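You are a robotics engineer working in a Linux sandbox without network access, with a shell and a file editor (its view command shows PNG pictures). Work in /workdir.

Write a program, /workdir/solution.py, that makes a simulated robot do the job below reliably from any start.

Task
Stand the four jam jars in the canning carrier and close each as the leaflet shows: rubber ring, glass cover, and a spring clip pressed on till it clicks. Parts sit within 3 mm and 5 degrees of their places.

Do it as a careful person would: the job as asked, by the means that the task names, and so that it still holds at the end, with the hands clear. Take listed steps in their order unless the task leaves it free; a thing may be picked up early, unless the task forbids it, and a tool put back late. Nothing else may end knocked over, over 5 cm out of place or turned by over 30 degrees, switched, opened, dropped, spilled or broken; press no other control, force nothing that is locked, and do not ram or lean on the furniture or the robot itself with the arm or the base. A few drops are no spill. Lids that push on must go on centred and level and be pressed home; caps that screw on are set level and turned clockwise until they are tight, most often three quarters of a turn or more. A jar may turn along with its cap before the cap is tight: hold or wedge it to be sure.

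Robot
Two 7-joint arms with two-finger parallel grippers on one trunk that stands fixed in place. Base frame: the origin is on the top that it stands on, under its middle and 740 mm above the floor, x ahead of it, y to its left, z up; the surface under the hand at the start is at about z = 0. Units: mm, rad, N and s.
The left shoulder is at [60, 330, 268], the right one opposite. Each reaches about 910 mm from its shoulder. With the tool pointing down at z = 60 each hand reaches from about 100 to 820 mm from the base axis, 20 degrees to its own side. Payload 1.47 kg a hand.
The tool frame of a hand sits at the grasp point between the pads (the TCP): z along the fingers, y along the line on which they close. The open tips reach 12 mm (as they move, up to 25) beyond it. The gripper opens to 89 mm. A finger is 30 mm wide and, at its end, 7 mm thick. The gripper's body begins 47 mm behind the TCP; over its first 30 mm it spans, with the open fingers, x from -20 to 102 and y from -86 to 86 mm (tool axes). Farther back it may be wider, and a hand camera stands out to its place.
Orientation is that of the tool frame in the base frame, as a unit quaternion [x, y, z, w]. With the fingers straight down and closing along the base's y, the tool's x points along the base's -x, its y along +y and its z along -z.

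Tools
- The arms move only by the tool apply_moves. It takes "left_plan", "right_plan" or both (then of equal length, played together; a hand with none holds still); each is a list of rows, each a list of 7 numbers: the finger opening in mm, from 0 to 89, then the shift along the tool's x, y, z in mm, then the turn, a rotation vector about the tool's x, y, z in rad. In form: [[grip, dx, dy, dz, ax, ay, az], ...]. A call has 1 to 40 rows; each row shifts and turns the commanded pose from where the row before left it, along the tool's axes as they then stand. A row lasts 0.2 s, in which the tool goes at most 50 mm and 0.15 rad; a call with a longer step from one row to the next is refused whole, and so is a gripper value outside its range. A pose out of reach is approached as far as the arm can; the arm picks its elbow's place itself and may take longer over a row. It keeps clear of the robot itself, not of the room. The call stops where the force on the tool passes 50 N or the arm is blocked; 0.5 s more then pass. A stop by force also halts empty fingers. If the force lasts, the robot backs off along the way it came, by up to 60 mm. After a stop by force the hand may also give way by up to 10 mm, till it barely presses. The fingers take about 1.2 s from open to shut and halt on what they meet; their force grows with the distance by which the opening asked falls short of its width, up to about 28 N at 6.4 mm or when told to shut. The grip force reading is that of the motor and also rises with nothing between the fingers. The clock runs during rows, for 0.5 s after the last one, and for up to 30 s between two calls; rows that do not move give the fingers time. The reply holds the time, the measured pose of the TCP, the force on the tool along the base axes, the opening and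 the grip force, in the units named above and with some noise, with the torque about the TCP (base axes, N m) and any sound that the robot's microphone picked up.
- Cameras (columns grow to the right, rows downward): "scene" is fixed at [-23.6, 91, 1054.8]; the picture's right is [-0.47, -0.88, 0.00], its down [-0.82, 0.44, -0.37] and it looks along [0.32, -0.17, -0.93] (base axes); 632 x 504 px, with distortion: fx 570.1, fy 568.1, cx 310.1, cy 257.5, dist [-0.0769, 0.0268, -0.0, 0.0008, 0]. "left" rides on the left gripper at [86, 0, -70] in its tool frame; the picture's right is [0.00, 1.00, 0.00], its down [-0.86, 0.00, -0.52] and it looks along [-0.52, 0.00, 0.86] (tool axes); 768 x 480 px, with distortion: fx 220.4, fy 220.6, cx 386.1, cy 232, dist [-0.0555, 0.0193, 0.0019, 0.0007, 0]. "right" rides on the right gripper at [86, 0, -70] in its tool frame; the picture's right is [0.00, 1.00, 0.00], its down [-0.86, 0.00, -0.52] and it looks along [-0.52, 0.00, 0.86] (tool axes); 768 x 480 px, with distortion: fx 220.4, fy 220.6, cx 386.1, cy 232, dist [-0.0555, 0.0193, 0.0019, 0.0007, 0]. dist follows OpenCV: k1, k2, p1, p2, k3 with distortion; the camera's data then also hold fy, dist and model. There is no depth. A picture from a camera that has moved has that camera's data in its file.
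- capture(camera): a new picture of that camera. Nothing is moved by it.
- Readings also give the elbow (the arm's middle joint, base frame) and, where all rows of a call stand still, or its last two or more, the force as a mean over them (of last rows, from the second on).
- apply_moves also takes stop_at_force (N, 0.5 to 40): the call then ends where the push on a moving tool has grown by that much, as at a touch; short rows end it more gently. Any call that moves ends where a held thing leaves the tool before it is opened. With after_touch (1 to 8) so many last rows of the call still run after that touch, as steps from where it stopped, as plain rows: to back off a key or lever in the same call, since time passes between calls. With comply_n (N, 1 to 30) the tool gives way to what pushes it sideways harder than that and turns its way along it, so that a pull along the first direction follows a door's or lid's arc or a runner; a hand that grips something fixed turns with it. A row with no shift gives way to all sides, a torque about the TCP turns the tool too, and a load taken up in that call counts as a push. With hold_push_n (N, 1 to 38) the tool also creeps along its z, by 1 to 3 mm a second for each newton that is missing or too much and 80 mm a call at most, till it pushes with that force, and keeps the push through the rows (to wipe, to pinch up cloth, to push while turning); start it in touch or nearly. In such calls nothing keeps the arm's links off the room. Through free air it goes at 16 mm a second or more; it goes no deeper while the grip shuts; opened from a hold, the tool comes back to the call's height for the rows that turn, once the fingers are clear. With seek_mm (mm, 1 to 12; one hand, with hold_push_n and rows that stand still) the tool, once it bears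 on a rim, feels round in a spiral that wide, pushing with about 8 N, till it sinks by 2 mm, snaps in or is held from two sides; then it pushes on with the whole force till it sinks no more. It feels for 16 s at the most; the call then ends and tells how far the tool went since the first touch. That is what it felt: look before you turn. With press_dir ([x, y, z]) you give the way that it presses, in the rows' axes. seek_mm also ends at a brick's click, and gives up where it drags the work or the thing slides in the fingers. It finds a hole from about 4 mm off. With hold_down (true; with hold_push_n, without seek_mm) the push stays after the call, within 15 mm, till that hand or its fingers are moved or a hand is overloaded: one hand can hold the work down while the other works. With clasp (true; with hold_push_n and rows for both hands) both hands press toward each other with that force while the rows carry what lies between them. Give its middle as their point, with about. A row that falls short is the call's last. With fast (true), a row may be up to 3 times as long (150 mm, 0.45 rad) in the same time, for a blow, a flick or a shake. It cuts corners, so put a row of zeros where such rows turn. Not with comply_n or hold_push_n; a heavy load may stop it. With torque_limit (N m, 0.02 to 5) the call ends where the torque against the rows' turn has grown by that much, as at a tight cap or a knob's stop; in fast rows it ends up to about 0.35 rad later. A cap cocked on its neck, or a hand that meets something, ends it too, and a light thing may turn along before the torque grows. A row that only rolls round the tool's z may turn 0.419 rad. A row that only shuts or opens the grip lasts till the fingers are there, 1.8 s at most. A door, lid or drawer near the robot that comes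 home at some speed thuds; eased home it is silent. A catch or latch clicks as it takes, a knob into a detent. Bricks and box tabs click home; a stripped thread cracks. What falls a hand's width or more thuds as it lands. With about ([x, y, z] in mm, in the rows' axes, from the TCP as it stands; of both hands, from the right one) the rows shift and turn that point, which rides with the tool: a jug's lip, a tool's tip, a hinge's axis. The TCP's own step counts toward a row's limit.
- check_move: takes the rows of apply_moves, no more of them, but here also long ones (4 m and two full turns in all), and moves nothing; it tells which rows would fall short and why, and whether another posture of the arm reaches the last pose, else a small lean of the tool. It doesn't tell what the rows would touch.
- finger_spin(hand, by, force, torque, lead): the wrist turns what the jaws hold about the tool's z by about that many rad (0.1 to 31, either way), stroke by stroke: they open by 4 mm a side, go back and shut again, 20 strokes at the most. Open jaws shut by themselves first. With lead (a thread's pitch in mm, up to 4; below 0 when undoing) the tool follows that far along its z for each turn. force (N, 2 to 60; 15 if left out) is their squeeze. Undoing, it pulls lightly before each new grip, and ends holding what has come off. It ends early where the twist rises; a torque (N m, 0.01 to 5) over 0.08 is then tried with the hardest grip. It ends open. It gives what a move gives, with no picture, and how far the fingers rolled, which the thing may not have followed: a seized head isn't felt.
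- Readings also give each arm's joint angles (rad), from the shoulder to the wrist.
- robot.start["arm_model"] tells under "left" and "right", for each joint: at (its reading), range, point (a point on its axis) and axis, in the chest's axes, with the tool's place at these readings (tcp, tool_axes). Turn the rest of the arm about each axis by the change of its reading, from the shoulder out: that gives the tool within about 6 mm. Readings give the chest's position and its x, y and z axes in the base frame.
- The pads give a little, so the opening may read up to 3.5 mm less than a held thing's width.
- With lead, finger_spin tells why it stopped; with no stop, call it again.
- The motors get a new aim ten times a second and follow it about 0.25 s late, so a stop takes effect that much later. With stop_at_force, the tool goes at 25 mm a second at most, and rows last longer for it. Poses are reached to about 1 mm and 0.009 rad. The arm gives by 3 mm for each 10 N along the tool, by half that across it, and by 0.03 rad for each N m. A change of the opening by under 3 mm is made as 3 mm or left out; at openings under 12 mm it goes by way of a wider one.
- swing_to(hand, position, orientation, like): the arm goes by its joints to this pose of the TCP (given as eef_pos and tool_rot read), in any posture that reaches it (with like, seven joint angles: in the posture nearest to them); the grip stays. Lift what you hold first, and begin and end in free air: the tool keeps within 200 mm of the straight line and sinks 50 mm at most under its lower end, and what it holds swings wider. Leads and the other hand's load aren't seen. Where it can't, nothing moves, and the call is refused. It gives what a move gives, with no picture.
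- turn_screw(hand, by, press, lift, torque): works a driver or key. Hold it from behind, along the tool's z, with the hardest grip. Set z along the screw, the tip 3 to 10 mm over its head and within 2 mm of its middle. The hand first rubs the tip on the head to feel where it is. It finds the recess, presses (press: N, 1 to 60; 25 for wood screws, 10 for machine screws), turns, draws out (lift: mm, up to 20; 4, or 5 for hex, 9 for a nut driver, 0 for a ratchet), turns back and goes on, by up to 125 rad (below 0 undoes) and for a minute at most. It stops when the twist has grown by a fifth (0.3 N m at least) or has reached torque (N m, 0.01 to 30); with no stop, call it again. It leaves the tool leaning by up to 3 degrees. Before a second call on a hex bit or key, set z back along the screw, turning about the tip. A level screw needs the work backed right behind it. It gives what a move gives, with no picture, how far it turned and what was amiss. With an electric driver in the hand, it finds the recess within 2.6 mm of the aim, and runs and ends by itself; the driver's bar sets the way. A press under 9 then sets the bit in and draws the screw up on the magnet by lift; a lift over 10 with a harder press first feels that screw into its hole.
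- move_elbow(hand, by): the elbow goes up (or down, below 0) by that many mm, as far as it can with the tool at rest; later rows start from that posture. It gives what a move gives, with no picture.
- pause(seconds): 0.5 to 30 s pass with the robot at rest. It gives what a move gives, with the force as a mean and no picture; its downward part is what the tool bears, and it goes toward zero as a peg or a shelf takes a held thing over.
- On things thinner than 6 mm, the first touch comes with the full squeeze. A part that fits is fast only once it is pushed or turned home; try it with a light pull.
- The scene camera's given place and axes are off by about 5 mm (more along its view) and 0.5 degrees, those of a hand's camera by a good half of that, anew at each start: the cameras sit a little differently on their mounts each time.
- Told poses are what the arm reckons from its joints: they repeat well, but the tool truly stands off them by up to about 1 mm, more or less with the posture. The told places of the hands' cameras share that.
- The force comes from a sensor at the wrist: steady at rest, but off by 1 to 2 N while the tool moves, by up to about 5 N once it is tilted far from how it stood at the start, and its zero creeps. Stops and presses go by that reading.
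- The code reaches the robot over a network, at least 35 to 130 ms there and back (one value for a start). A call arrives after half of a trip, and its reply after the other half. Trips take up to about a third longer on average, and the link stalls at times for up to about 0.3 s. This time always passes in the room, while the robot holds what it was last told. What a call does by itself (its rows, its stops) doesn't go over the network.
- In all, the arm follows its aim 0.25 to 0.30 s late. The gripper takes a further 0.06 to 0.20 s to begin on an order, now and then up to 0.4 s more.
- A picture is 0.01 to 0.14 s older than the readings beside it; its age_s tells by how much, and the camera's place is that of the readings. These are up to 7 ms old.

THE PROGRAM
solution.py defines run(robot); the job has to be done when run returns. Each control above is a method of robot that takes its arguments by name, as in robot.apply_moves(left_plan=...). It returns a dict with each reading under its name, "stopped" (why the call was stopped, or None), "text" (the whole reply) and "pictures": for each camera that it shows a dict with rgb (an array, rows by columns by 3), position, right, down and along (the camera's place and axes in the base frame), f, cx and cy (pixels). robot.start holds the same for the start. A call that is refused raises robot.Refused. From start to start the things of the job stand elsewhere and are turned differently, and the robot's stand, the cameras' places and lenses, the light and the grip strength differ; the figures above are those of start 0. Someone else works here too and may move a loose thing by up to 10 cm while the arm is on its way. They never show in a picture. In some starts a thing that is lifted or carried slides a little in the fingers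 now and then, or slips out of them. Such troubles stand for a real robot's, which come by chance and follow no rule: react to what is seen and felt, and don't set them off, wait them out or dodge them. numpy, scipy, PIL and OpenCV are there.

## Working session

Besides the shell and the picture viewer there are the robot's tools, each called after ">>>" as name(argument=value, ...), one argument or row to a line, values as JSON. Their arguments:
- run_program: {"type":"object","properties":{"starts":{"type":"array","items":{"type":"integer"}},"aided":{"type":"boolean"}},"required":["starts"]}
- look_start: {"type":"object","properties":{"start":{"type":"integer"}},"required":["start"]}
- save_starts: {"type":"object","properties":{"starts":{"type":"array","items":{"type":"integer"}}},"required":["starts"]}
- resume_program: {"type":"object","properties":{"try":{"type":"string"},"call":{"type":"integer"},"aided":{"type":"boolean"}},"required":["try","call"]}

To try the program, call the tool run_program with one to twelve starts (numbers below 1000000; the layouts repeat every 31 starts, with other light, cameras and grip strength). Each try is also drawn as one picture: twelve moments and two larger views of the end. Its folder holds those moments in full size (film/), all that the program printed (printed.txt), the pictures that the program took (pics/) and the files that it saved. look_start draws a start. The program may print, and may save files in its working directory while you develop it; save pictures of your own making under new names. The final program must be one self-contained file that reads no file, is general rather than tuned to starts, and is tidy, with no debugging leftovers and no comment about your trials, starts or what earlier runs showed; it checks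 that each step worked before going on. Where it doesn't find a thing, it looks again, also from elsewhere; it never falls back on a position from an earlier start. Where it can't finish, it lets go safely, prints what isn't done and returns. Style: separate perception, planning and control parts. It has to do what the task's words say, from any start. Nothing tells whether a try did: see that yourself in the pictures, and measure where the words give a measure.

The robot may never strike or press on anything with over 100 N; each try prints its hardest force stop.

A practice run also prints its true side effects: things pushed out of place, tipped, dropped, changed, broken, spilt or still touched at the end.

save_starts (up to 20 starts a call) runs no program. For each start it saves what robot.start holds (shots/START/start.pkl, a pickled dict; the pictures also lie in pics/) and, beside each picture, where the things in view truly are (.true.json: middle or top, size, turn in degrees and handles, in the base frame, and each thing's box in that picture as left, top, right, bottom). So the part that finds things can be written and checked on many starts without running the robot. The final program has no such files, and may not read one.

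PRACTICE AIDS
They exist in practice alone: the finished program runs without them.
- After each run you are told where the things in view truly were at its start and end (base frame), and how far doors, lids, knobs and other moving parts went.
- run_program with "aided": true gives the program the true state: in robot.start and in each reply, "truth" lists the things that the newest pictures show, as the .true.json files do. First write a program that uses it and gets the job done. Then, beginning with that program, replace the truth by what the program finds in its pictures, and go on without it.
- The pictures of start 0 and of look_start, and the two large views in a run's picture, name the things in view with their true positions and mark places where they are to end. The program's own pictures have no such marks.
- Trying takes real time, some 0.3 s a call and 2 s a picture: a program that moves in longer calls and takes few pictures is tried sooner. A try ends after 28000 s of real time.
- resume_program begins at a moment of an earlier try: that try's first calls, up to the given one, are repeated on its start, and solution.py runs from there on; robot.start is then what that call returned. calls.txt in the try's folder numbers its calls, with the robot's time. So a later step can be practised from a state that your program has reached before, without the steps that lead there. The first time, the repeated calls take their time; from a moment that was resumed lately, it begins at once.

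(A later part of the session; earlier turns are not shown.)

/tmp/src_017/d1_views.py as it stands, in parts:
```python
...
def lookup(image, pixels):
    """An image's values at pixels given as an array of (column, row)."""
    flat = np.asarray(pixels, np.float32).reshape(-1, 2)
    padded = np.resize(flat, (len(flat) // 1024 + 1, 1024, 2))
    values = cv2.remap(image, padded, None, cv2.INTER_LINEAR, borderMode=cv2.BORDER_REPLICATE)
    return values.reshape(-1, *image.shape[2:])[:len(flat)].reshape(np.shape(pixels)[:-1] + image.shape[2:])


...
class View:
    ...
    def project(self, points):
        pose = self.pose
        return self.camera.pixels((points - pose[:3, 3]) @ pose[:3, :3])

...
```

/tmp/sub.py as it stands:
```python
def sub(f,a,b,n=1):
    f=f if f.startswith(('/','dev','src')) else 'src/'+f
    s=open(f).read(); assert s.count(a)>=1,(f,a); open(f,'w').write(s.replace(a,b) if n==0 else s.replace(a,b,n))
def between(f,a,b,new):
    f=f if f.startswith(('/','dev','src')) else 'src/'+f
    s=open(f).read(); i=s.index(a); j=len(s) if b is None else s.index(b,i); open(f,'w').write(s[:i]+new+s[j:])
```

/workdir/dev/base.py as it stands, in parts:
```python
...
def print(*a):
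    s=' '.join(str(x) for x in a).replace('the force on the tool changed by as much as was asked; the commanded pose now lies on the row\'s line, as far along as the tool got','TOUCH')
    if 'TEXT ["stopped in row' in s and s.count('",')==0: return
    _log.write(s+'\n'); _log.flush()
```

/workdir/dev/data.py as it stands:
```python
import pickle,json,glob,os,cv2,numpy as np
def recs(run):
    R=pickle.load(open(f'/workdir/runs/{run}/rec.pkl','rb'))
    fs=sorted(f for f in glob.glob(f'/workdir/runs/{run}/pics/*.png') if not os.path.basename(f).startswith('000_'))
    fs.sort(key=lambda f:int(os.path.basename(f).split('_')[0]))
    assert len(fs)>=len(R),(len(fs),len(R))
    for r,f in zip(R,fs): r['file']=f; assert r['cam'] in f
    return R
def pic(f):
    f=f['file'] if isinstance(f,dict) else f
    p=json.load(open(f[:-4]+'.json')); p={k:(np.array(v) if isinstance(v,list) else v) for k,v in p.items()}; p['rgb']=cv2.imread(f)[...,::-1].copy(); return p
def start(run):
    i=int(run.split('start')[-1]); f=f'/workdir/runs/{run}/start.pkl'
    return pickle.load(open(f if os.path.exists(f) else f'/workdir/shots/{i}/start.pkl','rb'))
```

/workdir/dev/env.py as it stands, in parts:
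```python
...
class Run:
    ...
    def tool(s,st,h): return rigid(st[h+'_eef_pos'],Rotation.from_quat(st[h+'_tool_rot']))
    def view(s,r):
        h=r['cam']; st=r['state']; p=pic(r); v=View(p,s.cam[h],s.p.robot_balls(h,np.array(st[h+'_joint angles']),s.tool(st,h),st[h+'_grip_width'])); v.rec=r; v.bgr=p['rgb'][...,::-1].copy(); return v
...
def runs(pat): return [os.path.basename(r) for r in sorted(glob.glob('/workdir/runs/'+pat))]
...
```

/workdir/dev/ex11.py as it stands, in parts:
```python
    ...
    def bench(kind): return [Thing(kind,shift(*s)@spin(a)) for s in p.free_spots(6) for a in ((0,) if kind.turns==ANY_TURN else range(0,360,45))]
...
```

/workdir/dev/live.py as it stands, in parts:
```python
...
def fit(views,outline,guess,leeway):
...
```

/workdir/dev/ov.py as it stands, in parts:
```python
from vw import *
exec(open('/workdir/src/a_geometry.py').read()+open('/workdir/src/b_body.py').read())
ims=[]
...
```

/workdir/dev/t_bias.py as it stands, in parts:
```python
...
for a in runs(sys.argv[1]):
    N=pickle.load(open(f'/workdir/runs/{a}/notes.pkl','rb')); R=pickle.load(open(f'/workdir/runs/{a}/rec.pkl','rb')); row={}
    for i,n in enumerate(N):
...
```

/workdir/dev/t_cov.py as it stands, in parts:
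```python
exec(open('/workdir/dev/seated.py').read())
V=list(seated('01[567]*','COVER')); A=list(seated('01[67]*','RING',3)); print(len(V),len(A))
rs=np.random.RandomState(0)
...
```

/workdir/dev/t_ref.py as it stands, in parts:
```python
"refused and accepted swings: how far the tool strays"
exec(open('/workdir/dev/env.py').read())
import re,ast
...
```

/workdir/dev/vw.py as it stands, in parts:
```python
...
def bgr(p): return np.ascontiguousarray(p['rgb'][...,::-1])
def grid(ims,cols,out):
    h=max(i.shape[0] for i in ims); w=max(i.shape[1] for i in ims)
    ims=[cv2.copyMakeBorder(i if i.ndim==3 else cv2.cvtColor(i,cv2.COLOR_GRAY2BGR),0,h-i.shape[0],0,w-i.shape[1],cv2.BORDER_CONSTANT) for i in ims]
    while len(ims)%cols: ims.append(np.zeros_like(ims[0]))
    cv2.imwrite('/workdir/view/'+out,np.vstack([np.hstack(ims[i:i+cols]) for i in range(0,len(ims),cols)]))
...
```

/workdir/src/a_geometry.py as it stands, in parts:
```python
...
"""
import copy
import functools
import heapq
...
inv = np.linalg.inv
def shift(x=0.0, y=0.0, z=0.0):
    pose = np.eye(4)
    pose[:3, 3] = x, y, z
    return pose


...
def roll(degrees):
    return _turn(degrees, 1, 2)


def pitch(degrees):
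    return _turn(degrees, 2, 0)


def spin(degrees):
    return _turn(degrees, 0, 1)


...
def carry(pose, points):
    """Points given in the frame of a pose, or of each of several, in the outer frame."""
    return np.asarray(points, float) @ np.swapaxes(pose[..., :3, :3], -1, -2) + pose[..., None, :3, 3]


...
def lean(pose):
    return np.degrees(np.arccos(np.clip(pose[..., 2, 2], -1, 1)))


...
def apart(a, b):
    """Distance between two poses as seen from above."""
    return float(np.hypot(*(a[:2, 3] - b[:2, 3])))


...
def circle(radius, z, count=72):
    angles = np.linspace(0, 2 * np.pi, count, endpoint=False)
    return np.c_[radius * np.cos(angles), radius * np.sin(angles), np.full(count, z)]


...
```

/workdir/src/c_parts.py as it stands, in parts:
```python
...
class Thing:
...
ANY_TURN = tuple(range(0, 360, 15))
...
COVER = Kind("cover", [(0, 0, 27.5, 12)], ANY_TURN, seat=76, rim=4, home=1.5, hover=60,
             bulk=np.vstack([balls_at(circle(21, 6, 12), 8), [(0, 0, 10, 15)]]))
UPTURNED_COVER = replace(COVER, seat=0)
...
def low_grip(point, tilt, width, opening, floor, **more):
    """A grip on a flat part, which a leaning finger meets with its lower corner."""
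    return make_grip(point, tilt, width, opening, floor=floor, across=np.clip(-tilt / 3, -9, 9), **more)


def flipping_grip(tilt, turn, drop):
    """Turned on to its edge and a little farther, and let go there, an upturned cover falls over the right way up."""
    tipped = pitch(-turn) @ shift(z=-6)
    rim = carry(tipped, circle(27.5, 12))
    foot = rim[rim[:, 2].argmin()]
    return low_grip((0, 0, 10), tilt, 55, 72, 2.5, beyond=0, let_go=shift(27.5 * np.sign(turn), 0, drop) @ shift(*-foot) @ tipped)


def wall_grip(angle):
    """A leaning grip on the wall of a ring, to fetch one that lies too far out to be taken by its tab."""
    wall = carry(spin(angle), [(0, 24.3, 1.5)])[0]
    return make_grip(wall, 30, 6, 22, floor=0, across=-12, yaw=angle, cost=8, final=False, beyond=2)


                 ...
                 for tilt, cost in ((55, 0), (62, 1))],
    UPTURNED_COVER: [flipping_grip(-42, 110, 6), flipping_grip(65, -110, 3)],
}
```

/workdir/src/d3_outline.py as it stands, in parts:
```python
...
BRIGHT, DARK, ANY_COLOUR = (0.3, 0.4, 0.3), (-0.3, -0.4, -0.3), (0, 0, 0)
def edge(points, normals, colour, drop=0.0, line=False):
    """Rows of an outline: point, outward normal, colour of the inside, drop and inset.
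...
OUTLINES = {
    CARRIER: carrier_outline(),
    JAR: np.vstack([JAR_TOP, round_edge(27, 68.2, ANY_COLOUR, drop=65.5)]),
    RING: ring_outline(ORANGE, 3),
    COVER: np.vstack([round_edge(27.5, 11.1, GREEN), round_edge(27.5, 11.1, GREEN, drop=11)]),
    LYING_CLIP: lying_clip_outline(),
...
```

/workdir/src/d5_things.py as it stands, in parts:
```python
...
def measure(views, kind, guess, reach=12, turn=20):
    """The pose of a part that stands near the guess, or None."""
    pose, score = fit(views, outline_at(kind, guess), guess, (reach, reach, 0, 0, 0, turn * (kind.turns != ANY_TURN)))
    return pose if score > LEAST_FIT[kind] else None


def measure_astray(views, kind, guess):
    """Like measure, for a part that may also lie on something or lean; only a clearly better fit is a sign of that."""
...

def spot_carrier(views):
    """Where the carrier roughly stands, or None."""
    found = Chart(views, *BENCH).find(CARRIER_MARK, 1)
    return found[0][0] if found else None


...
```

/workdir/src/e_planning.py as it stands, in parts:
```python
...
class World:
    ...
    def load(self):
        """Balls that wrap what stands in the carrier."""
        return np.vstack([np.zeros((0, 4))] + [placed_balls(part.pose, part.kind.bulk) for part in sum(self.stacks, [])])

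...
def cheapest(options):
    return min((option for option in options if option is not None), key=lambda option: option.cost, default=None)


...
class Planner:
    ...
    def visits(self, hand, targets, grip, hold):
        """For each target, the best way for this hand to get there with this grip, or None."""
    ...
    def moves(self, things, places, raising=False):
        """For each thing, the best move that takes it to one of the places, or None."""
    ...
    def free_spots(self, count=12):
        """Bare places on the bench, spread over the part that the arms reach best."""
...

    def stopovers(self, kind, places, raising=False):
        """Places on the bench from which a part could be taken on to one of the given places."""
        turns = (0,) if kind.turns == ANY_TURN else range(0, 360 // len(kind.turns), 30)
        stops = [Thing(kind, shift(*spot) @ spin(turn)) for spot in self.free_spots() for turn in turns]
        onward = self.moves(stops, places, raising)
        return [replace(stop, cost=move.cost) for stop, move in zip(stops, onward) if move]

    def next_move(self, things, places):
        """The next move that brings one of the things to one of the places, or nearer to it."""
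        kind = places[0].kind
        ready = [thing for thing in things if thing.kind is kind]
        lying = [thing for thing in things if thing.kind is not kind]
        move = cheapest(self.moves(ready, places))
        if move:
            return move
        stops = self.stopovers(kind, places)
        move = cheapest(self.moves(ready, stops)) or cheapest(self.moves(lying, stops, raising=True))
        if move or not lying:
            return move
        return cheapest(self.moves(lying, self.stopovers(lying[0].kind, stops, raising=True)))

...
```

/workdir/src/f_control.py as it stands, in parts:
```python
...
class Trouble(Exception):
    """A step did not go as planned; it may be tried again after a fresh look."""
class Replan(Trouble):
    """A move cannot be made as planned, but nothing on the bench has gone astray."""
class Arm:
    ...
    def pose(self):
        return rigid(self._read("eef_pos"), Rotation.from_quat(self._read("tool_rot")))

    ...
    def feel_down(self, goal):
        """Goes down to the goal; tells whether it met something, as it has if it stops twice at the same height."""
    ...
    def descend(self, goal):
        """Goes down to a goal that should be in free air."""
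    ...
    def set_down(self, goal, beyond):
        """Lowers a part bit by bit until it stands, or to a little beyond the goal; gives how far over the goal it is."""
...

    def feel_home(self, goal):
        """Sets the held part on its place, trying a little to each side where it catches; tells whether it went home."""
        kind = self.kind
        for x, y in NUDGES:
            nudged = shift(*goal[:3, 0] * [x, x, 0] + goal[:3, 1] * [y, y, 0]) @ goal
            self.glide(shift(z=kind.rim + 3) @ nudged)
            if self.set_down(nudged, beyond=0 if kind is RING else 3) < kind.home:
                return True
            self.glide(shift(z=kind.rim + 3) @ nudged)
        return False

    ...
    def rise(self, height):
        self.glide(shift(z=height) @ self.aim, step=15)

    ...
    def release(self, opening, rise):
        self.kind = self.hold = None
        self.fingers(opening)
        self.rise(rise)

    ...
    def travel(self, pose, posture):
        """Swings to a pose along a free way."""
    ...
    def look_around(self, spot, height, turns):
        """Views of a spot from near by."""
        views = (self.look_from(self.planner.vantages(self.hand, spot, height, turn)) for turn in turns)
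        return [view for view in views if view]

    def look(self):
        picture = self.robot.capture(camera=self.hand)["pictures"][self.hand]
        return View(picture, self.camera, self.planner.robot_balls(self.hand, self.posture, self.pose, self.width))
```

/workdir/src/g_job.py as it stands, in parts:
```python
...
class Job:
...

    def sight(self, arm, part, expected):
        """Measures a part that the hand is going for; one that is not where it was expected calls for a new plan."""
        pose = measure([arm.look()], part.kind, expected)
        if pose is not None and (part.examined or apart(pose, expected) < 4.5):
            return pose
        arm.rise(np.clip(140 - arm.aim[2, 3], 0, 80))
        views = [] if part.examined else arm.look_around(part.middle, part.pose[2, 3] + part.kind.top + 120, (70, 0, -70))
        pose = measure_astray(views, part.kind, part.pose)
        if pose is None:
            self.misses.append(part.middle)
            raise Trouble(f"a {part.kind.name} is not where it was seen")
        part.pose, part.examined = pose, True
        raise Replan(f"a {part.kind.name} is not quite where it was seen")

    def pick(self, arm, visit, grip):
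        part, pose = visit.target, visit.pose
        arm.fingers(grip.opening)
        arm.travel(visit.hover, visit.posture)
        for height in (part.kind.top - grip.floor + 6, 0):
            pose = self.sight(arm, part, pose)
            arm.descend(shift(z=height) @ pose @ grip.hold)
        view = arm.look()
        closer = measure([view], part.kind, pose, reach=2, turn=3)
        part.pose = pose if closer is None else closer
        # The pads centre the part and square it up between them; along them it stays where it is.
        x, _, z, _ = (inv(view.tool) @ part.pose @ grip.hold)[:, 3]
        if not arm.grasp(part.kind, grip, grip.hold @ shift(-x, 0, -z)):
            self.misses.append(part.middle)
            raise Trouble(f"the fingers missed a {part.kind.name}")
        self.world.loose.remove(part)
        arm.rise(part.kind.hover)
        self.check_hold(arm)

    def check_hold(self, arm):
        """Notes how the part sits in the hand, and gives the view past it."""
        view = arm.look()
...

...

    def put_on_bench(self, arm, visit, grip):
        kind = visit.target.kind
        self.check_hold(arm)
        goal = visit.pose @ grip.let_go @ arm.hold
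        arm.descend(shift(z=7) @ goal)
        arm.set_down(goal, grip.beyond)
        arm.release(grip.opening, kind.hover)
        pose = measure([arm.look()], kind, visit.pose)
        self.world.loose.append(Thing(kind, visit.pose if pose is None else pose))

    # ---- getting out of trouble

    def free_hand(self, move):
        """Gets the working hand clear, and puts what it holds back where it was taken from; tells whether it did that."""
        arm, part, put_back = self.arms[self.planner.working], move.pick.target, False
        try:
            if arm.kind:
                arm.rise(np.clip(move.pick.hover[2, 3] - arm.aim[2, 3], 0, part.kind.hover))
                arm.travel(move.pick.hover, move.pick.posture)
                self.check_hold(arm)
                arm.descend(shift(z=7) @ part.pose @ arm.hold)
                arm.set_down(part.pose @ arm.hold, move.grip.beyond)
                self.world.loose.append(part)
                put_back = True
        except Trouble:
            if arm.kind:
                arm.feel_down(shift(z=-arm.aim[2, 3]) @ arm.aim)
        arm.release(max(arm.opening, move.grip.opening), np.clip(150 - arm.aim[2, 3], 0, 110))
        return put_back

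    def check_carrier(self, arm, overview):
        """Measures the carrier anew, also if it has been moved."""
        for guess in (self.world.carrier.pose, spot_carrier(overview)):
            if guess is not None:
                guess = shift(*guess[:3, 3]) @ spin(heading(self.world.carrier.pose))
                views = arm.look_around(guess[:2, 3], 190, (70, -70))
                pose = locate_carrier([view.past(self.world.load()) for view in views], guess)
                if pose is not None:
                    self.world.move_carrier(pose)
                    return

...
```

```bash
cd /workdir; for s in 33 37 39 44; do echo == $s; n=$(grep -n STOCK runs/021_start$s/log.txt | head -1 | cut -d: -f1); ./lg 021_start$s $((n+1)) 2000 150 | grep -E -A1 "HIGH|TROUBLE|Trace" --no-group-separator | grep -E "HIGH|TROUBLE|Trace|Error" | cut -c1-130 | head -20;  grep -c REFUSED runs/021_start$s/log.txt; tail -4 runs/021_start$s/log.txt | cut -c1-200; done; ./lg 021_start44 1 2000 150 | grep -E "MOVE|see cover|HIGH|NOMOVE" | tail -32
```

```text
== 33
HIGH cover -0.32
HIGH cover -0.24
HIGH cover -0.19
TROUBLE a cover is not quite where it was seen
TROUBLE a cover is not where it was seen
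2
195 swing l [468.9, 209.2, 370.6] F [0.9, -0.5, -0.8] w 72.5 0.0 t 255.6 562 dq 0.01 q [0.281, 0.169, 0.002, 1.393, 0.009, 1.943, 0.019]  
196 swing l [350.8, 329.9, 520.3] F [0.3, -0.2, -0.7] w 72.5 0.0 t 257.8 566 dq 0.01 q [0.007, -0.407, -0.002, 1.562, -0.003, 1.984, 0.003]  
197 apply l [349.7, 330.1, 520.2] F [0.4, -0.1, -0.2] w 72.5 0.0 t 259.6 568   
END cpu 25.21
== 37
HIGH cover -1.9
TROUBLE the hand met something on its way down
HIGH cover -0.61
3
      aim [0.0, 0.1, 0.1] 0.21
143 swing l [350.1, 329.9, 519.6] F [-0.3, -0.1, -0.4] w 71.5 0.1 t 203.3 435 dq 0.01 q [0.009, -0.41, -0.003, 1.567, -0.003, 1.983, 0.0]  
144 apply l [350.1, 329.9, 519.6] F [-0.3, -0.1, -0.4] w 71.5 0.0 t 205.1 438   
END cpu 21.66
== 39
HIGH cover -1.51
HIGH cover -0.53
TROUBLE a cover is not where it was seen
1
      aim [0.3, 0.3, -0.1] 0.17
156 swing r [349.9, -330.7, 519.7] F [-0.2, -0.5, -0.9] w 71.6 0.1 t 214.9 453 dq 0.01 q [-0.007, -0.41, 0.0, 1.567, 0.007, 1.983, -0.007]  
157 apply r [350.0, -330.5, 520.0] F [-0.3, -0.2, -0.7] w 71.6 0.2 t 215.9 454   
END cpu 24.36
== 44
HIGH cover -1.88
HIGH cover -0.82
HIGH cover -0.48
HIGH cover -1.16
3
198 swing l [356.6, 286.0, 286.1] F [-0.1, -0.6, 0.0] w 72.0 0.2 t 262.8 575 dq 0.00 q [0.136, -0.271, 0.005, 2.124, 0.007, 1.677, 0.01]  
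199 swing l [350.7, 329.4, 519.0] F [0.2, -0.2, -0.1] w 72.0 0.0 t 265.0 579 dq 0.00 q [0.003, -0.405, -0.002, 1.564, -0.002, 1.988, 0.003]  
200 apply l [350.5, 329.7, 520.1] F [0.3, -0.2, 0.0] w 72.0 0.1 t 266.8 582   
END cpu 24.9
MOVE left cover [439,12,0] -> spot [340,0,0] tilt 42 w 55 cost 6.93
 see cover s 0.3 d [-0.6,-0.9,0] [0,0] err [1.5,0.7,0]
 see cover s 0.18 d [-0.3,0,0] [0,0] err [1.8,0.7,0]
 see cover s 0.12 d [0.2,0,0] [0,0] err [1.6,0.7,0]
HIGH cover -1.88
 see cover s 0.41 d [-5.7,1.8,0] [0,0] 
MOVE left cover [336,-4,0] -> spot [205,285,0] tilt 65 w 55 cost 5.97
 see cover s 0.39 d [-0.2,0.2,0] [0,0] 
 see cover s 0.42 d [-0.1,-0.2,0] [0,0] 
 see cover s 0.42 d [0.1,0,0] [0,0] 
HIGH cover -0.82
 see cover s 0.31 d [-1.2,2.4,0] [0,0] err [-2.6,0.7,0]
MOVE left cover [204,288,0] -> spot [385,45,0] tilt 42 w 55 cost 5.94
 see cover s 0.29 d [0.2,0.1,0] [0,0] err [-2.4,0.7,0]
 see cover s 0.18 d [0.1,0.2,0] [0,0] err [-2.2,1,0]
 see cover s 0.1 d [-0.5,0.1,0] [0,0] err [-2.7,1.2,0]
HIGH cover -0.48
 see cover s 0.41 d [-1.2,1.1,0] [0,0] 
MOVE left cover [383,44,0] -> spot [205,285,0] tilt 65 w 55 cost 5.94
 see cover s 0.39 d [-0.3,0.1,0] [0,0] 
 see cover s 0.43 d [-0.2,-0.1,0] [0,0] 
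 see cover s 0.43 d [0.1,0,0] [0,0] 
HIGH cover -1.16
 see cover s 0.29 d [-5.7,6.1,0] [0,0] err [-2.9,0.4,0]
```

```bash
cd /workdir; for s in 33 37 39; do echo == $s;  ./lg 021_start$s 1 2000 130 | grep -E "MOVE|see cover|HIGH|NOMOVE|TROUB|STOP" | tail -n +1 | grep -A60 MOVE | cut -c1-100| tail -17; done; python3 - <<'EOF'
exec(open('/workdir/dev/env.py').read())
ims=[]
for a in runs('021*'):
    r=Run(a); last=None; k=0
    for rec in r.R:
        if rec['tag'].startswith(('flip','upr')) and rec['tag']!=last:
            v=r.view(rec); im=cv2.resize(v.bgr[90:330,266:506],None,fx=1.15,fy=1.15); cv2.putText(im,a[-2:]+rec['tag'],(3,14),0,0.5,(255,255,255)); ims.append(im); k+=1
        last=rec['tag']
    ims+=[ims[0]*0]*(5-k)
grid(ims,5,'a.png')
EOF
```

```text
== 33
HIGH cover -0.24
 see cover s 0.38 d [-8.9,2.6,0] [0,0] err [-0.9,-1.6,0]
MOVE left cover [168,-221,0] -> spot [460,75,0] tilt 65 w 55 cost 6.62
 see cover s 0.39 d [0.2,0,0] [0,0] err [-0.9,-1.7,0]
 see cover s 0.42 d [-0.5,0.2,0] [0,0] err [-0.5,-1.4,0]
 see cover s 0.43 d [-0.2,-0.4,0] [0,0] err [-0.7,-1.1,0]
HIGH cover -0.19
 see cover s 0.28 d [-2.6,-3.4,0] [0,0] 
MOVE left cover [456,73,0] -> spot [160,-210,0] tilt 42 w 55 cost 6.31
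 see cover s 0.28 d [0.3,0,0] [0,0] 
 see cover s 0.12 d [0.6,-0.1,0] [0,0] 
 see cover s 0.39 d [3.1,0.5,0] [0,0] 
TROUBLE a cover is not quite where it was seen
MOVE left cover [459,72,0] -> spot [160,-210,0] tilt 42 w 55 cost 6.31
 see cover s 0.27 d [-2.7,-0.5,0] [0,0] 
 see cover s 0.13 d [0,-0.8,0] [0,0] 
TROUBLE a cover is not where it was seen
== 37
MOVE left cover [305,76,0] -> spot [175,105,0] tilt 65 w 55 cost 6.33
 see cover s 0.41 d [2.6,0.5,0] [0,0] err [1,0.8,0]
 see cover s 0.45 d [0.3,-0.3,0] [0,0] err [1.5,0.8,0]
 see cover s 0.46 d [-0.1,0,0] [0,0] err [1.4,0.7,0]
HIGH cover -1.9
 see cover s 0.31 d [-4.8,-0.5,0] [0,0] 
MOVE left cover [172,109,0] -> spot [220,0,0] tilt 42 w 55 cost 6.24
 see cover s 0.31 d [0,0.1,0] [0,0] 
 see cover s 0.19 d [0.9,0.2,0] [0,0] 
 see cover s 0.12 d [-0.2,0.1,0] [0,0] 
127 a l [221.7,-0.4,38] F [-0.7,0.3,1.2] w54.8 STOP13
128 a l [221.8,-0.3,38.4] F [-0.2,0.6,2.3] w54.8 STOP2
TROUBLE the hand met something on its way down
HIGH cover -0.61
== 39
MOVE right cover [191,150,0] -> spot [475,-315,0] tilt 65 w 55 cost 5.64
 see cover s 0.38 d [-0.2,1.2,0] [0,0] err [-1.3,0.6,0]
 see cover s 0.41 d [-0.4,-0.3,0] [0,0] err [-1.1,0,0]
 see cover s 0.41 d [-0.1,0.2,0] [0,0] err [-1.4,0.1,0]
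HIGH cover -1.51
 see cover s 0.28 d [-1.4,2.6,0] [0,0] 
MOVE right cover [474,-312,0] -> spot [505,-165,0] tilt 42 w 55 cost 5.91
 see cover s 0.27 d [0.1,0.4,0] [0,0] 
 see cover s 0.17 d [0.6,0.2,0] [0,0] 
 see cover s 0.11 d [0.4,0.1,0] [0,0] 
HIGH cover -0.53
 see cover s 0 d [-4.9,0.5,0] [0,0] err [-27.8,59.8,0] tilt 180
MOVE right cover [505,-165,0] -> spot [475,-315,0] tilt 65 w 55 cost 5.91
 see cover s 0.01 d [-1.5,-2.7,0] [0,0] err [-30,55.8,0] tilt 180
 see cover s 0.01 d [-3.1,-0.2,0] [0,0] err [-28,57.9,0] tilt 180
TROUBLE a cover is not where it was seen
```

View /workdir/view/a.png

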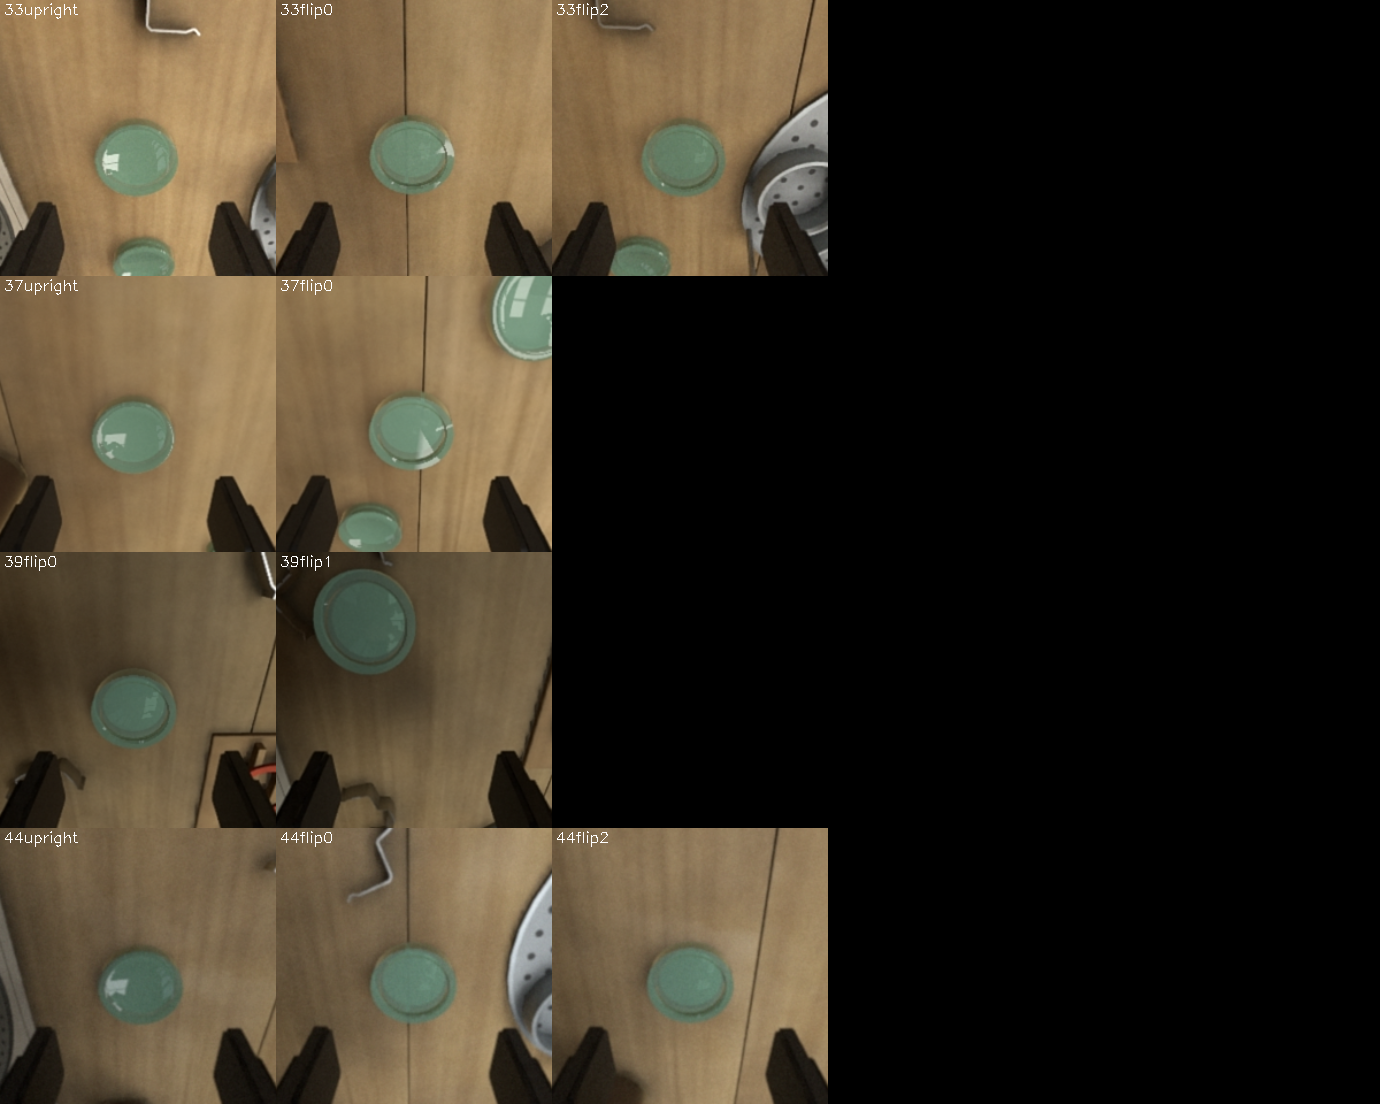

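```bash
cd /workdir; cat > dev/t_up.py <<'EOF'
exec(open('/workdir/dev/env.py').read())
V={0:[],1:[]}
for a in runs('021*'):
    r=Run(a)
    for rec in r.R:
        if rec['tag'].startswith(('flip','upr')):
            v=r.view(rec); p,s=fit([v],OUTLINES[COVER],shift(*v.tool[:2,3]),(12,12,0,0,0,0))
            if s>0.2: V[int(rec['tag'] in('flip0','flip2'))].append((v,p,a))
for a in runs('01[567]*'):
    r=Run(a); N=pickle.load(open(f'/workdir/runs/{a}/notes.pkl','rb')); prev=None
    for n in N:
        first=not(prev and prev['kind']=='COVER' and prev['what']=='see ' and prev['guess'][2,3]<5 and apart(prev['pose'],n['pose'])<2); prev=n
        if n['what']=='see ' and n['kind']=='COVER' and n['nv']==1 and n['guess'][2,3]<5 and n['score']>0.2 and first and n['truth']:
            up=int((n['truth']['tilt'] or 0)>90)
            if not up or len(V[1])<24: V[up].append((r.view(r.R[n['rec']]),n['pose'],a))
print({k:len(v) for k,v in V.items()})
def line(r,z,c): return np.vstack([edge(circle(r,z),s*circle(1,0),c,line=True) for s in (1,-1)])
for name,o in {f'{n} {r} {z}':line(r,z,c) for n,c in (('dark',DARK),('brown',(0.4,-0.8,-0.6)),('b2',(0.7,-1.2,-0.5))) for r,z in ((21.5,10.5),(22,11),(22.3,10))}.items():
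    S={k:np.array([fit([v],o,p,(2,2,0,0,0,0))[1] for v,p,_ in V[k]]) for k in V}
    print(name,'upright',np.percentile(S[0],[50,90,100]),'upturned',np.percentile(S[1],[0,10,50]))
EOF
python3 dev/t_up.py
```

```text
{0: 45, 1: 24}
dark 21.5 10.5 upright [0.07 0.15 0.23] upturned [0.14 0.14 0.21]
dark 22 11 upright [0.11 0.18 0.25] upturned [0.1  0.11 0.15]
dark 22.3 10 upright [0.11 0.19 0.25] upturned [0.11 0.12 0.15]
brown 21.5 10.5 upright [0.07 0.15 0.24] upturned [0.14 0.16 0.24]
brown 22 11 upright [0.1  0.17 0.24] upturned [0.1  0.14 0.17]
brown 22.3 10 upright [0.09 0.18 0.24] upturned [0.13 0.14 0.17]
b2 21.5 10.5 upright [0.06 0.15 0.23] upturned [0.13 0.16 0.24]
b2 22 11 upright [0.09 0.16 0.22] upturned [0.1  0.14 0.17]
b2 22.3 10 upright [0.08 0.17 0.23] upturned [0.13 0.14 0.17]
```

```bash
cd /workdir; python3 - <<'EOF'
s=open('dev/t_up.py').read(); s=s[:s.index('def line')]
s+='''
R=np.arange(14,28,0.25)
def polar(v,p,z=11): return lookup(v.log,v.project(carry(p,np.vstack([circle(r,z,72) for r in R])))).reshape(len(R),72,3)
ims=[cv2.resize(np.clip(128+250*(P-np.median(P,(0,1)))[...,::-1],0,255).astype(np.uint8),None,fx=2,fy=2) for k in (0,1) for P in [polar(v,p) for v,p,_ in V[k][::len(V[k])//20][:20]]]
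grid(ims,10,'a.png')
pickle.dump({k:[(polar(v,p),a) for v,p,a in V[k]] for k in V},open('/tmp/pol.pkl','wb'))
'''
open('dev/t_up.py','w').write(s)
EOF
python3 dev/t_up.py
```

```text
{0: 45, 1: 24}
```

View /workdir/view/a.png

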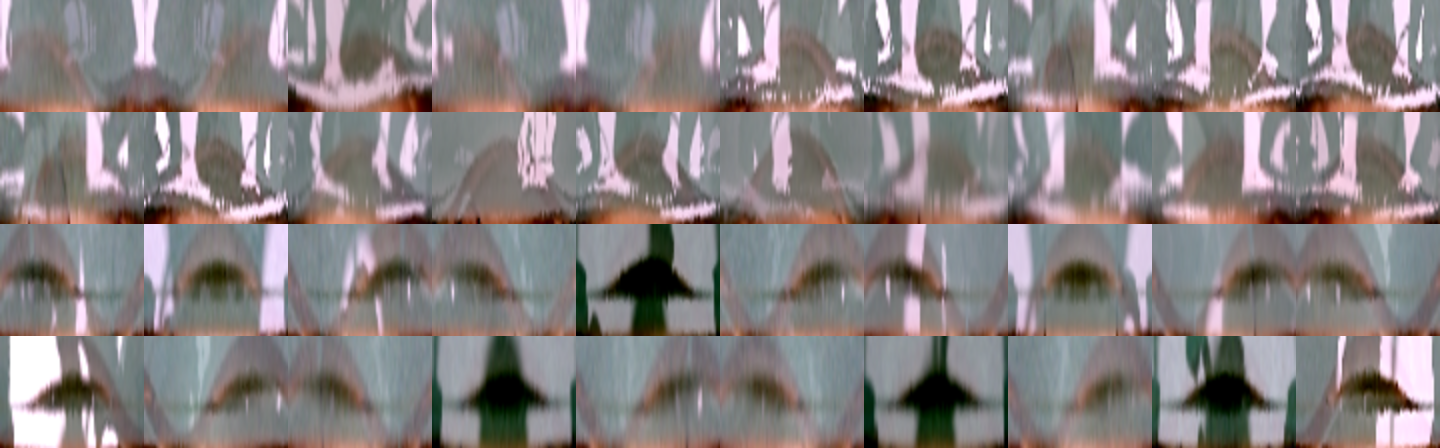

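```bash
cd /workdir; python3 - <<'EOF'
s=open('dev/t_up.py').read(); s=s[:s.index('R=np.arange')]
s+='''
def recess(v,p,wall,rim,floor,col,pc,half):
    e=carry(inv(p),v.pose[None,:3,3])[0]; q=p@spin(np.degrees(np.arctan2(-e[1],-e[0])))
    def at(r,z): return lookup(v.log,v.project(carry(q,np.roll(circle(r,z),half,0)[:2*half+1])))@np.float32(col)
    w=np.min([at(r,z) for r,z in wall],0)
    return np.percentile(np.minimum(at(*rim),at(*floor))-w,pc)
out=[]
for wall in ([(21.3,10)],[(21.3,z) for z in (9,10,11)],[(21.3,9.5),(21.3,10.5)]):
  for rim in ((22.5,12),(23.3,12),(24,12)):
    for floor in ((12,8),(16,8)):
      for col in ((0,0,1),(-0.5,0.5,1),(-1,0,1),(0,1,0),(-.5,0,1)):
        for pc,half in ((25,8),(50,8),(10,6),(25,6)):
            S={k:np.array([recess(v,p,wall,rim,floor,col,pc,half) for v,p,_ in V[k]]) for k in V}
            out.append((np.percentile(S[1],0)-S[0].max(),wall,rim,floor,col,pc,half,np.percentile(S[0],[50,90,100]),np.percentile(S[1],[0,10,50])))
for o in sorted(out,key=lambda o:-o[0]/o[-1][2])[:8]: print(*o[1:])
'''
open('dev/t_up.py','w').write(s)
EOF
python3 dev/t_up.py
```

```text
{0: 45, 1: 24}
[(21.3, 9.5), (21.3, 10.5)] (22.5, 12) (12, 8) (-1, 0, 1) 50 8 [0.02 0.03 0.03] [0.07 0.08 0.11]
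[(21.3, 9), (21.3, 10), (21.3, 11)] (22.5, 12) (12, 8) (-1, 0, 1) 50 8 [0.02 0.03 0.04] [0.08 0.09 0.11]
[(21.3, 10)] (22.5, 12) (12, 8) (-1, 0, 1) 25 8 [0.   0.02 0.02] [0.05 0.05 0.08]
[(21.3, 10)] (22.5, 12) (12, 8) (-1, 0, 1) 50 8 [0.01 0.02 0.03] [0.06 0.07 0.1 ]
[(21.3, 9), (21.3, 10), (21.3, 11)] (22.5, 12) (16, 8) (-1, 0, 1) 50 8 [0.02 0.03 0.04] [0.07 0.08 0.11]
[(21.3, 9.5), (21.3, 10.5)] (22.5, 12) (16, 8) (-1, 0, 1) 50 8 [0.02 0.03 0.03] [0.06 0.08 0.11]
[(21.3, 9), (21.3, 10), (21.3, 11)] (23.3, 12) (12, 8) (-1, 0, 1) 50 8 [0.02 0.03 0.05] [0.08 0.09 0.12]
[(21.3, 9.5), (21.3, 10.5)] (22.5, 12) (12, 8) (-1, 0, 1) 10 6 [0.   0.02 0.02] [0.04 0.05 0.09]
```

```bash
cd /workdir; python3 - <<'EOF'
exec(open('dev/sub.py').read())
between('c_parts.py','def flipping_grip','def wall_grip','''def flipping_grip():
    """Turned on to its edge and a little farther, and let go there, an upturned cover falls over the right way up."""
    tipped = pitch(110) @ shift(z=-6)
    rim = carry(tipped, circle(27.5, 12))
    foot = rim[rim[:, 2].argmin()]
    return low_grip((0, 0, 10), 65, 55, 72, 2.5, beyond=0, let_go=shift(-27.5, 0, 3) @ shift(*-foot) @ tipped)


''')
sub('c_parts.py','[flipping_grip(-42, 110, 6), flipping_grip(65, -110, 3)]','[flipping_grip()]')
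sub('d5_things.py','def spot_carrier','''def is_upturned(view, cover):
    """Whether a cover on the bench shows its recess, whose far wall looks browner than its rim and its floor."""
    x, y, _ = carry(inv(cover), view.pose[None, :3, 3])[0]
    facing = cover @ spin(np.degrees(np.arctan2(y, x)))

    def blueness(radius, z):
        return lookup(view.log, view.project(carry(facing, circle(radius, z)[28:45]))) @ np.float32([-1, 0, 1])

    wall = np.min([blueness(21.3, z) for z in (9, 10, 11)], 0)
    return np.median(np.minimum(blueness(22.5, 12), blueness(12, 8)) - wall) > 0.055


def spot_carrier''')
f='g_job.py'
between(f,'    def sight(self','    def pick(','''    def examine(self, arm, part):
        """Looks from several sides at a part that is not quite where it was seen; it may lean or lie on something."""
        arm.rise(np.clip(140 - arm.aim[2, 3], 0, 80))
        views = [] if part.examined else arm.look_around(part.middle, part.pose[2, 3] + part.kind.top + 120, (70, 0, -70))
        pose = measure_astray(views, part.kind, part.pose)
        if pose is None:
            self.misses.append(part.middle)
            raise Trouble(f"a {part.kind.name} is not where it was seen")
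        part.pose, part.examined = pose, True

    def sight(self, arm, part, expected):
        """Measures a part that the hand is going for; one that lies otherwise than expected calls for a new plan."""
        view = arm.look()
        pose = measure([view], part.kind, expected)
        if pose is None or (apart(pose, expected) > 4.5 and not part.examined):
            self.examine(arm, part)
            raise Replan(f"a {part.kind.name} is not quite where it was seen")
        if part.kind is COVER and part.stack is None and is_upturned(view, pose):
            part.kind, part.pose = UPTURNED_COVER, pose
            raise Replan("a cover lies upside down")
        return pose

''')
between(f,'    def put_on_bench','    def check_carrier','''    def put_on_bench(self, arm, visit, grip):
        kind = visit.target.kind
        self.check_hold(arm)
        goal = visit.pose @ grip.let_go @ arm.hold
        arm.descend(shift(z=7) @ goal)
        arm.set_down(goal, grip.beyond)
        arm.release(grip.opening, kind.hover)
        pose = measure([arm.look()], kind, visit.pose)
        self.world.loose.append(replace(visit.target, pose=visit.pose if pose is None else pose, cost=0))

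    # ---- getting out of trouble

    def free_hand(self, move):
        """Gets the working hand clear; tells whether it held a part and could put that down on the bench."""
        arm = self.arms[self.planner.working]
        if arm.kind:
            try:
                visit = self.planner.way_back(move)
                arm.rise(np.clip(max(move.pick.hover[2, 3], move.place.hover[2, 3]) - arm.aim[2, 3], 0, arm.kind.hover))
                arm.travel(visit.hover, visit.posture)
                self.put_on_bench(arm, visit, replace(move.grip, let_go=np.eye(4)))
                return True
            except Trouble:
                arm.put_down_here()
        arm.release(max(arm.opening, move.grip.opening), np.clip(150 - arm.aim[2, 3], 0, 110))
        return False

''')
sub('f_control.py','''    def feel_home(self''','''    def put_down_here(self):
        """As a last resort, lowers what is held on to whatever lies under it."""
        with contextlib.suppress(Trouble):
            if self.kind:
                self.feel_down(shift(z=-self.aim[2, 3]) @ self.aim)

    def feel_home(self''')
sub('a_geometry.py','import copy\n','import contextlib\nimport copy\n')
f='e_planning.py'
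between(f,'    def stopovers(self','    def next_move','''    def bench_places(self, kind):
        turns = (0,) if kind.turns == ANY_TURN else range(0, 360 // len(kind.turns), 30)
        return [Thing(kind, shift(*spot) @ spin(turn)) for spot in self.free_spots() for turn in turns]

    def stopovers(self, kind, places, raising=False):
        """Places on the bench from which a part could be taken on to one of the given places."""
        stops = self.bench_places(kind)
        onward = self.moves(stops, places, raising)
        return [replace(stop, cost=move.cost) for stop, move in zip(stops, onward) if move]

    def way_back(self, move):
        """Where to put down the part of a move that cannot be finished: where it was, unless that was in the carrier."""
        part = move.pick.target
        places = [] if part.stack is None else self.bench_places(part.kind)
        return cheapest(self.visits(move.hand, places, move.grip, move.grip.hold)) or replace(move.pick, pose=part.pose)

''')
EOF
cat > /tmp/t3.py <<'EOF'
exec(open('/workdir/dev/env.py').read())
import collections
C=collections.Counter()
for a in runs('01[567]*')+runs('02[01]*'):
    r=Run(a); N=pickle.load(open(f'/workdir/runs/{a}/notes.pkl','rb'))
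    for n in N:
        if n['what']=='see ' and n['kind']=='COVER' and n['nv']==1 and n['guess'][2,3]<5 and n['score']>0.16 and n['truth'] and n['leeway'][0]>5 and np.linalg.norm(n['truth']['centre'][:2]-n['pose'][:2,3])<8:
            v=r.view(r.R[n['rec']]); C[(n['truth']['tilt'] or 0)>90,'low' if v.tool[2,3]<60 else 'high',int(round(180-lean(v.tool))),bool(is_upturned(v,n['pose']))]+=1
for k in sorted(C): print(k,C[k])
EOF
python3 /tmp/t3.py; ./build.sh dev/hooks.py dev/live.py
```

```text
(False, 'high', 0, False) 31
(False, 'high', 15, False) 4
(False, 'high', 30, False) 1
(False, 'high', 35, False) 6
(False, 'high', 42, False) 2
(False, 'high', 45, False) 2
(False, 'high', 65, False) 4
(False, 'high', 68, False) 1
(False, 'high', 70, False) 7
(False, 'low', 0, False) 29
(False, 'low', 15, False) 4
(False, 'low', 30, False) 1
(False, 'low', 35, False) 6
(False, 'low', 42, False) 2
(False, 'low', 65, False) 4
(False, 'low', 70, False) 7
(True, 'high', 0, True) 27
(True, 'high', 1, True) 1
(True, 'low', 0, True) 2
```

```bash
cd /workdir && ls && wc -l src/*.py dev/hooks.py dev/live.py solution.py && cat build.sh && cat ov
```

```text
__pycache__
build.sh
dev
lg
ov
pics
runs
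shots
solution.py
src
start0
truth.py
view
   120 src/a_geometry.py
   110 src/b_body.py
   137 src/c_parts.py
   184 src/d1_views.py
    97 src/d2_detect.py
   149 src/d3_outline.py
    74 src/d4_room.py
   114 src/d5_things.py
   364 src/e_planning.py
   198 src/f_control.py
   313 src/g_job.py
    46 dev/hooks.py
    58 dev/live.py
  1964 solution.py
  3928 total
#!/bin/bash
# usage: build.sh [extra dev files]  -> solution.py
cd /workdir; cat src/[a-z]*_*.py "$@" > solution.py; python3 -m pyflakes solution.py 2>/dev/null | grep -v hooks | head; python3 -m py_compile solution.py
#!/usr/bin/env python3
"ov pattern : one line a run"
import sys,glob,re
for f in sorted(glob.glob('/workdir/runs/'+sys.argv[1]+'/log.txt'),key=lambda f:(f.split('_start')[0],int(f.split('start')[1].split('/')[0]))):
    out=[]; t=''
    for n,l in enumerate(open(f),1):
        w=l.split()
        if not w: continue
        m=re.search(r' t ([0-9.]+) ([0-9]+)',l); t=m.groups() if m else t
        if w[0]=='MOVE':
            tilt=w[w.index('tilt')+1]; out.append('| '+w[2][:2]+w[1][0].upper()+(tilt if tilt!='0' else '')+('>' if 'spot' in w else ''))
        elif w[0]=='HIGH' and float(w[2])>{'clip':8}.get(w[1],1): out.append('h%.1f'%float(w[2]))
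        elif w[0]=='PRESS': out.append(('P' if w[1]=='True' else 'NOCLICK')+'%.0f'%float(w[3]))
        elif w[0]=='PLACED':
            x,y,a=map(float,re.findall(r'-?[0-9.]+',l)); d=(x*x+y*y)**.5
            out.append('ok'+('%.1f'%d if d>1.4 else '')+('a%.0f'%a if abs(a)>2 else ''))
        elif w[0] in('TROUBLE','NOMOVE','ASKEW','ABSENT','Traceback') or 'REFUSED' in w: out.append('<%d %s>'%(n,' '.join(w[w[0]=='TROUBLE':])[:44]))
        elif w[0]=='STOCK' and w[1]=='False': out.append('<%d short>'%n)
        elif w[0]=='END': out.append('END')
    print(f.split('/')[3],t,' '.join(out).replace(' ok |','').replace('| ',''))
```

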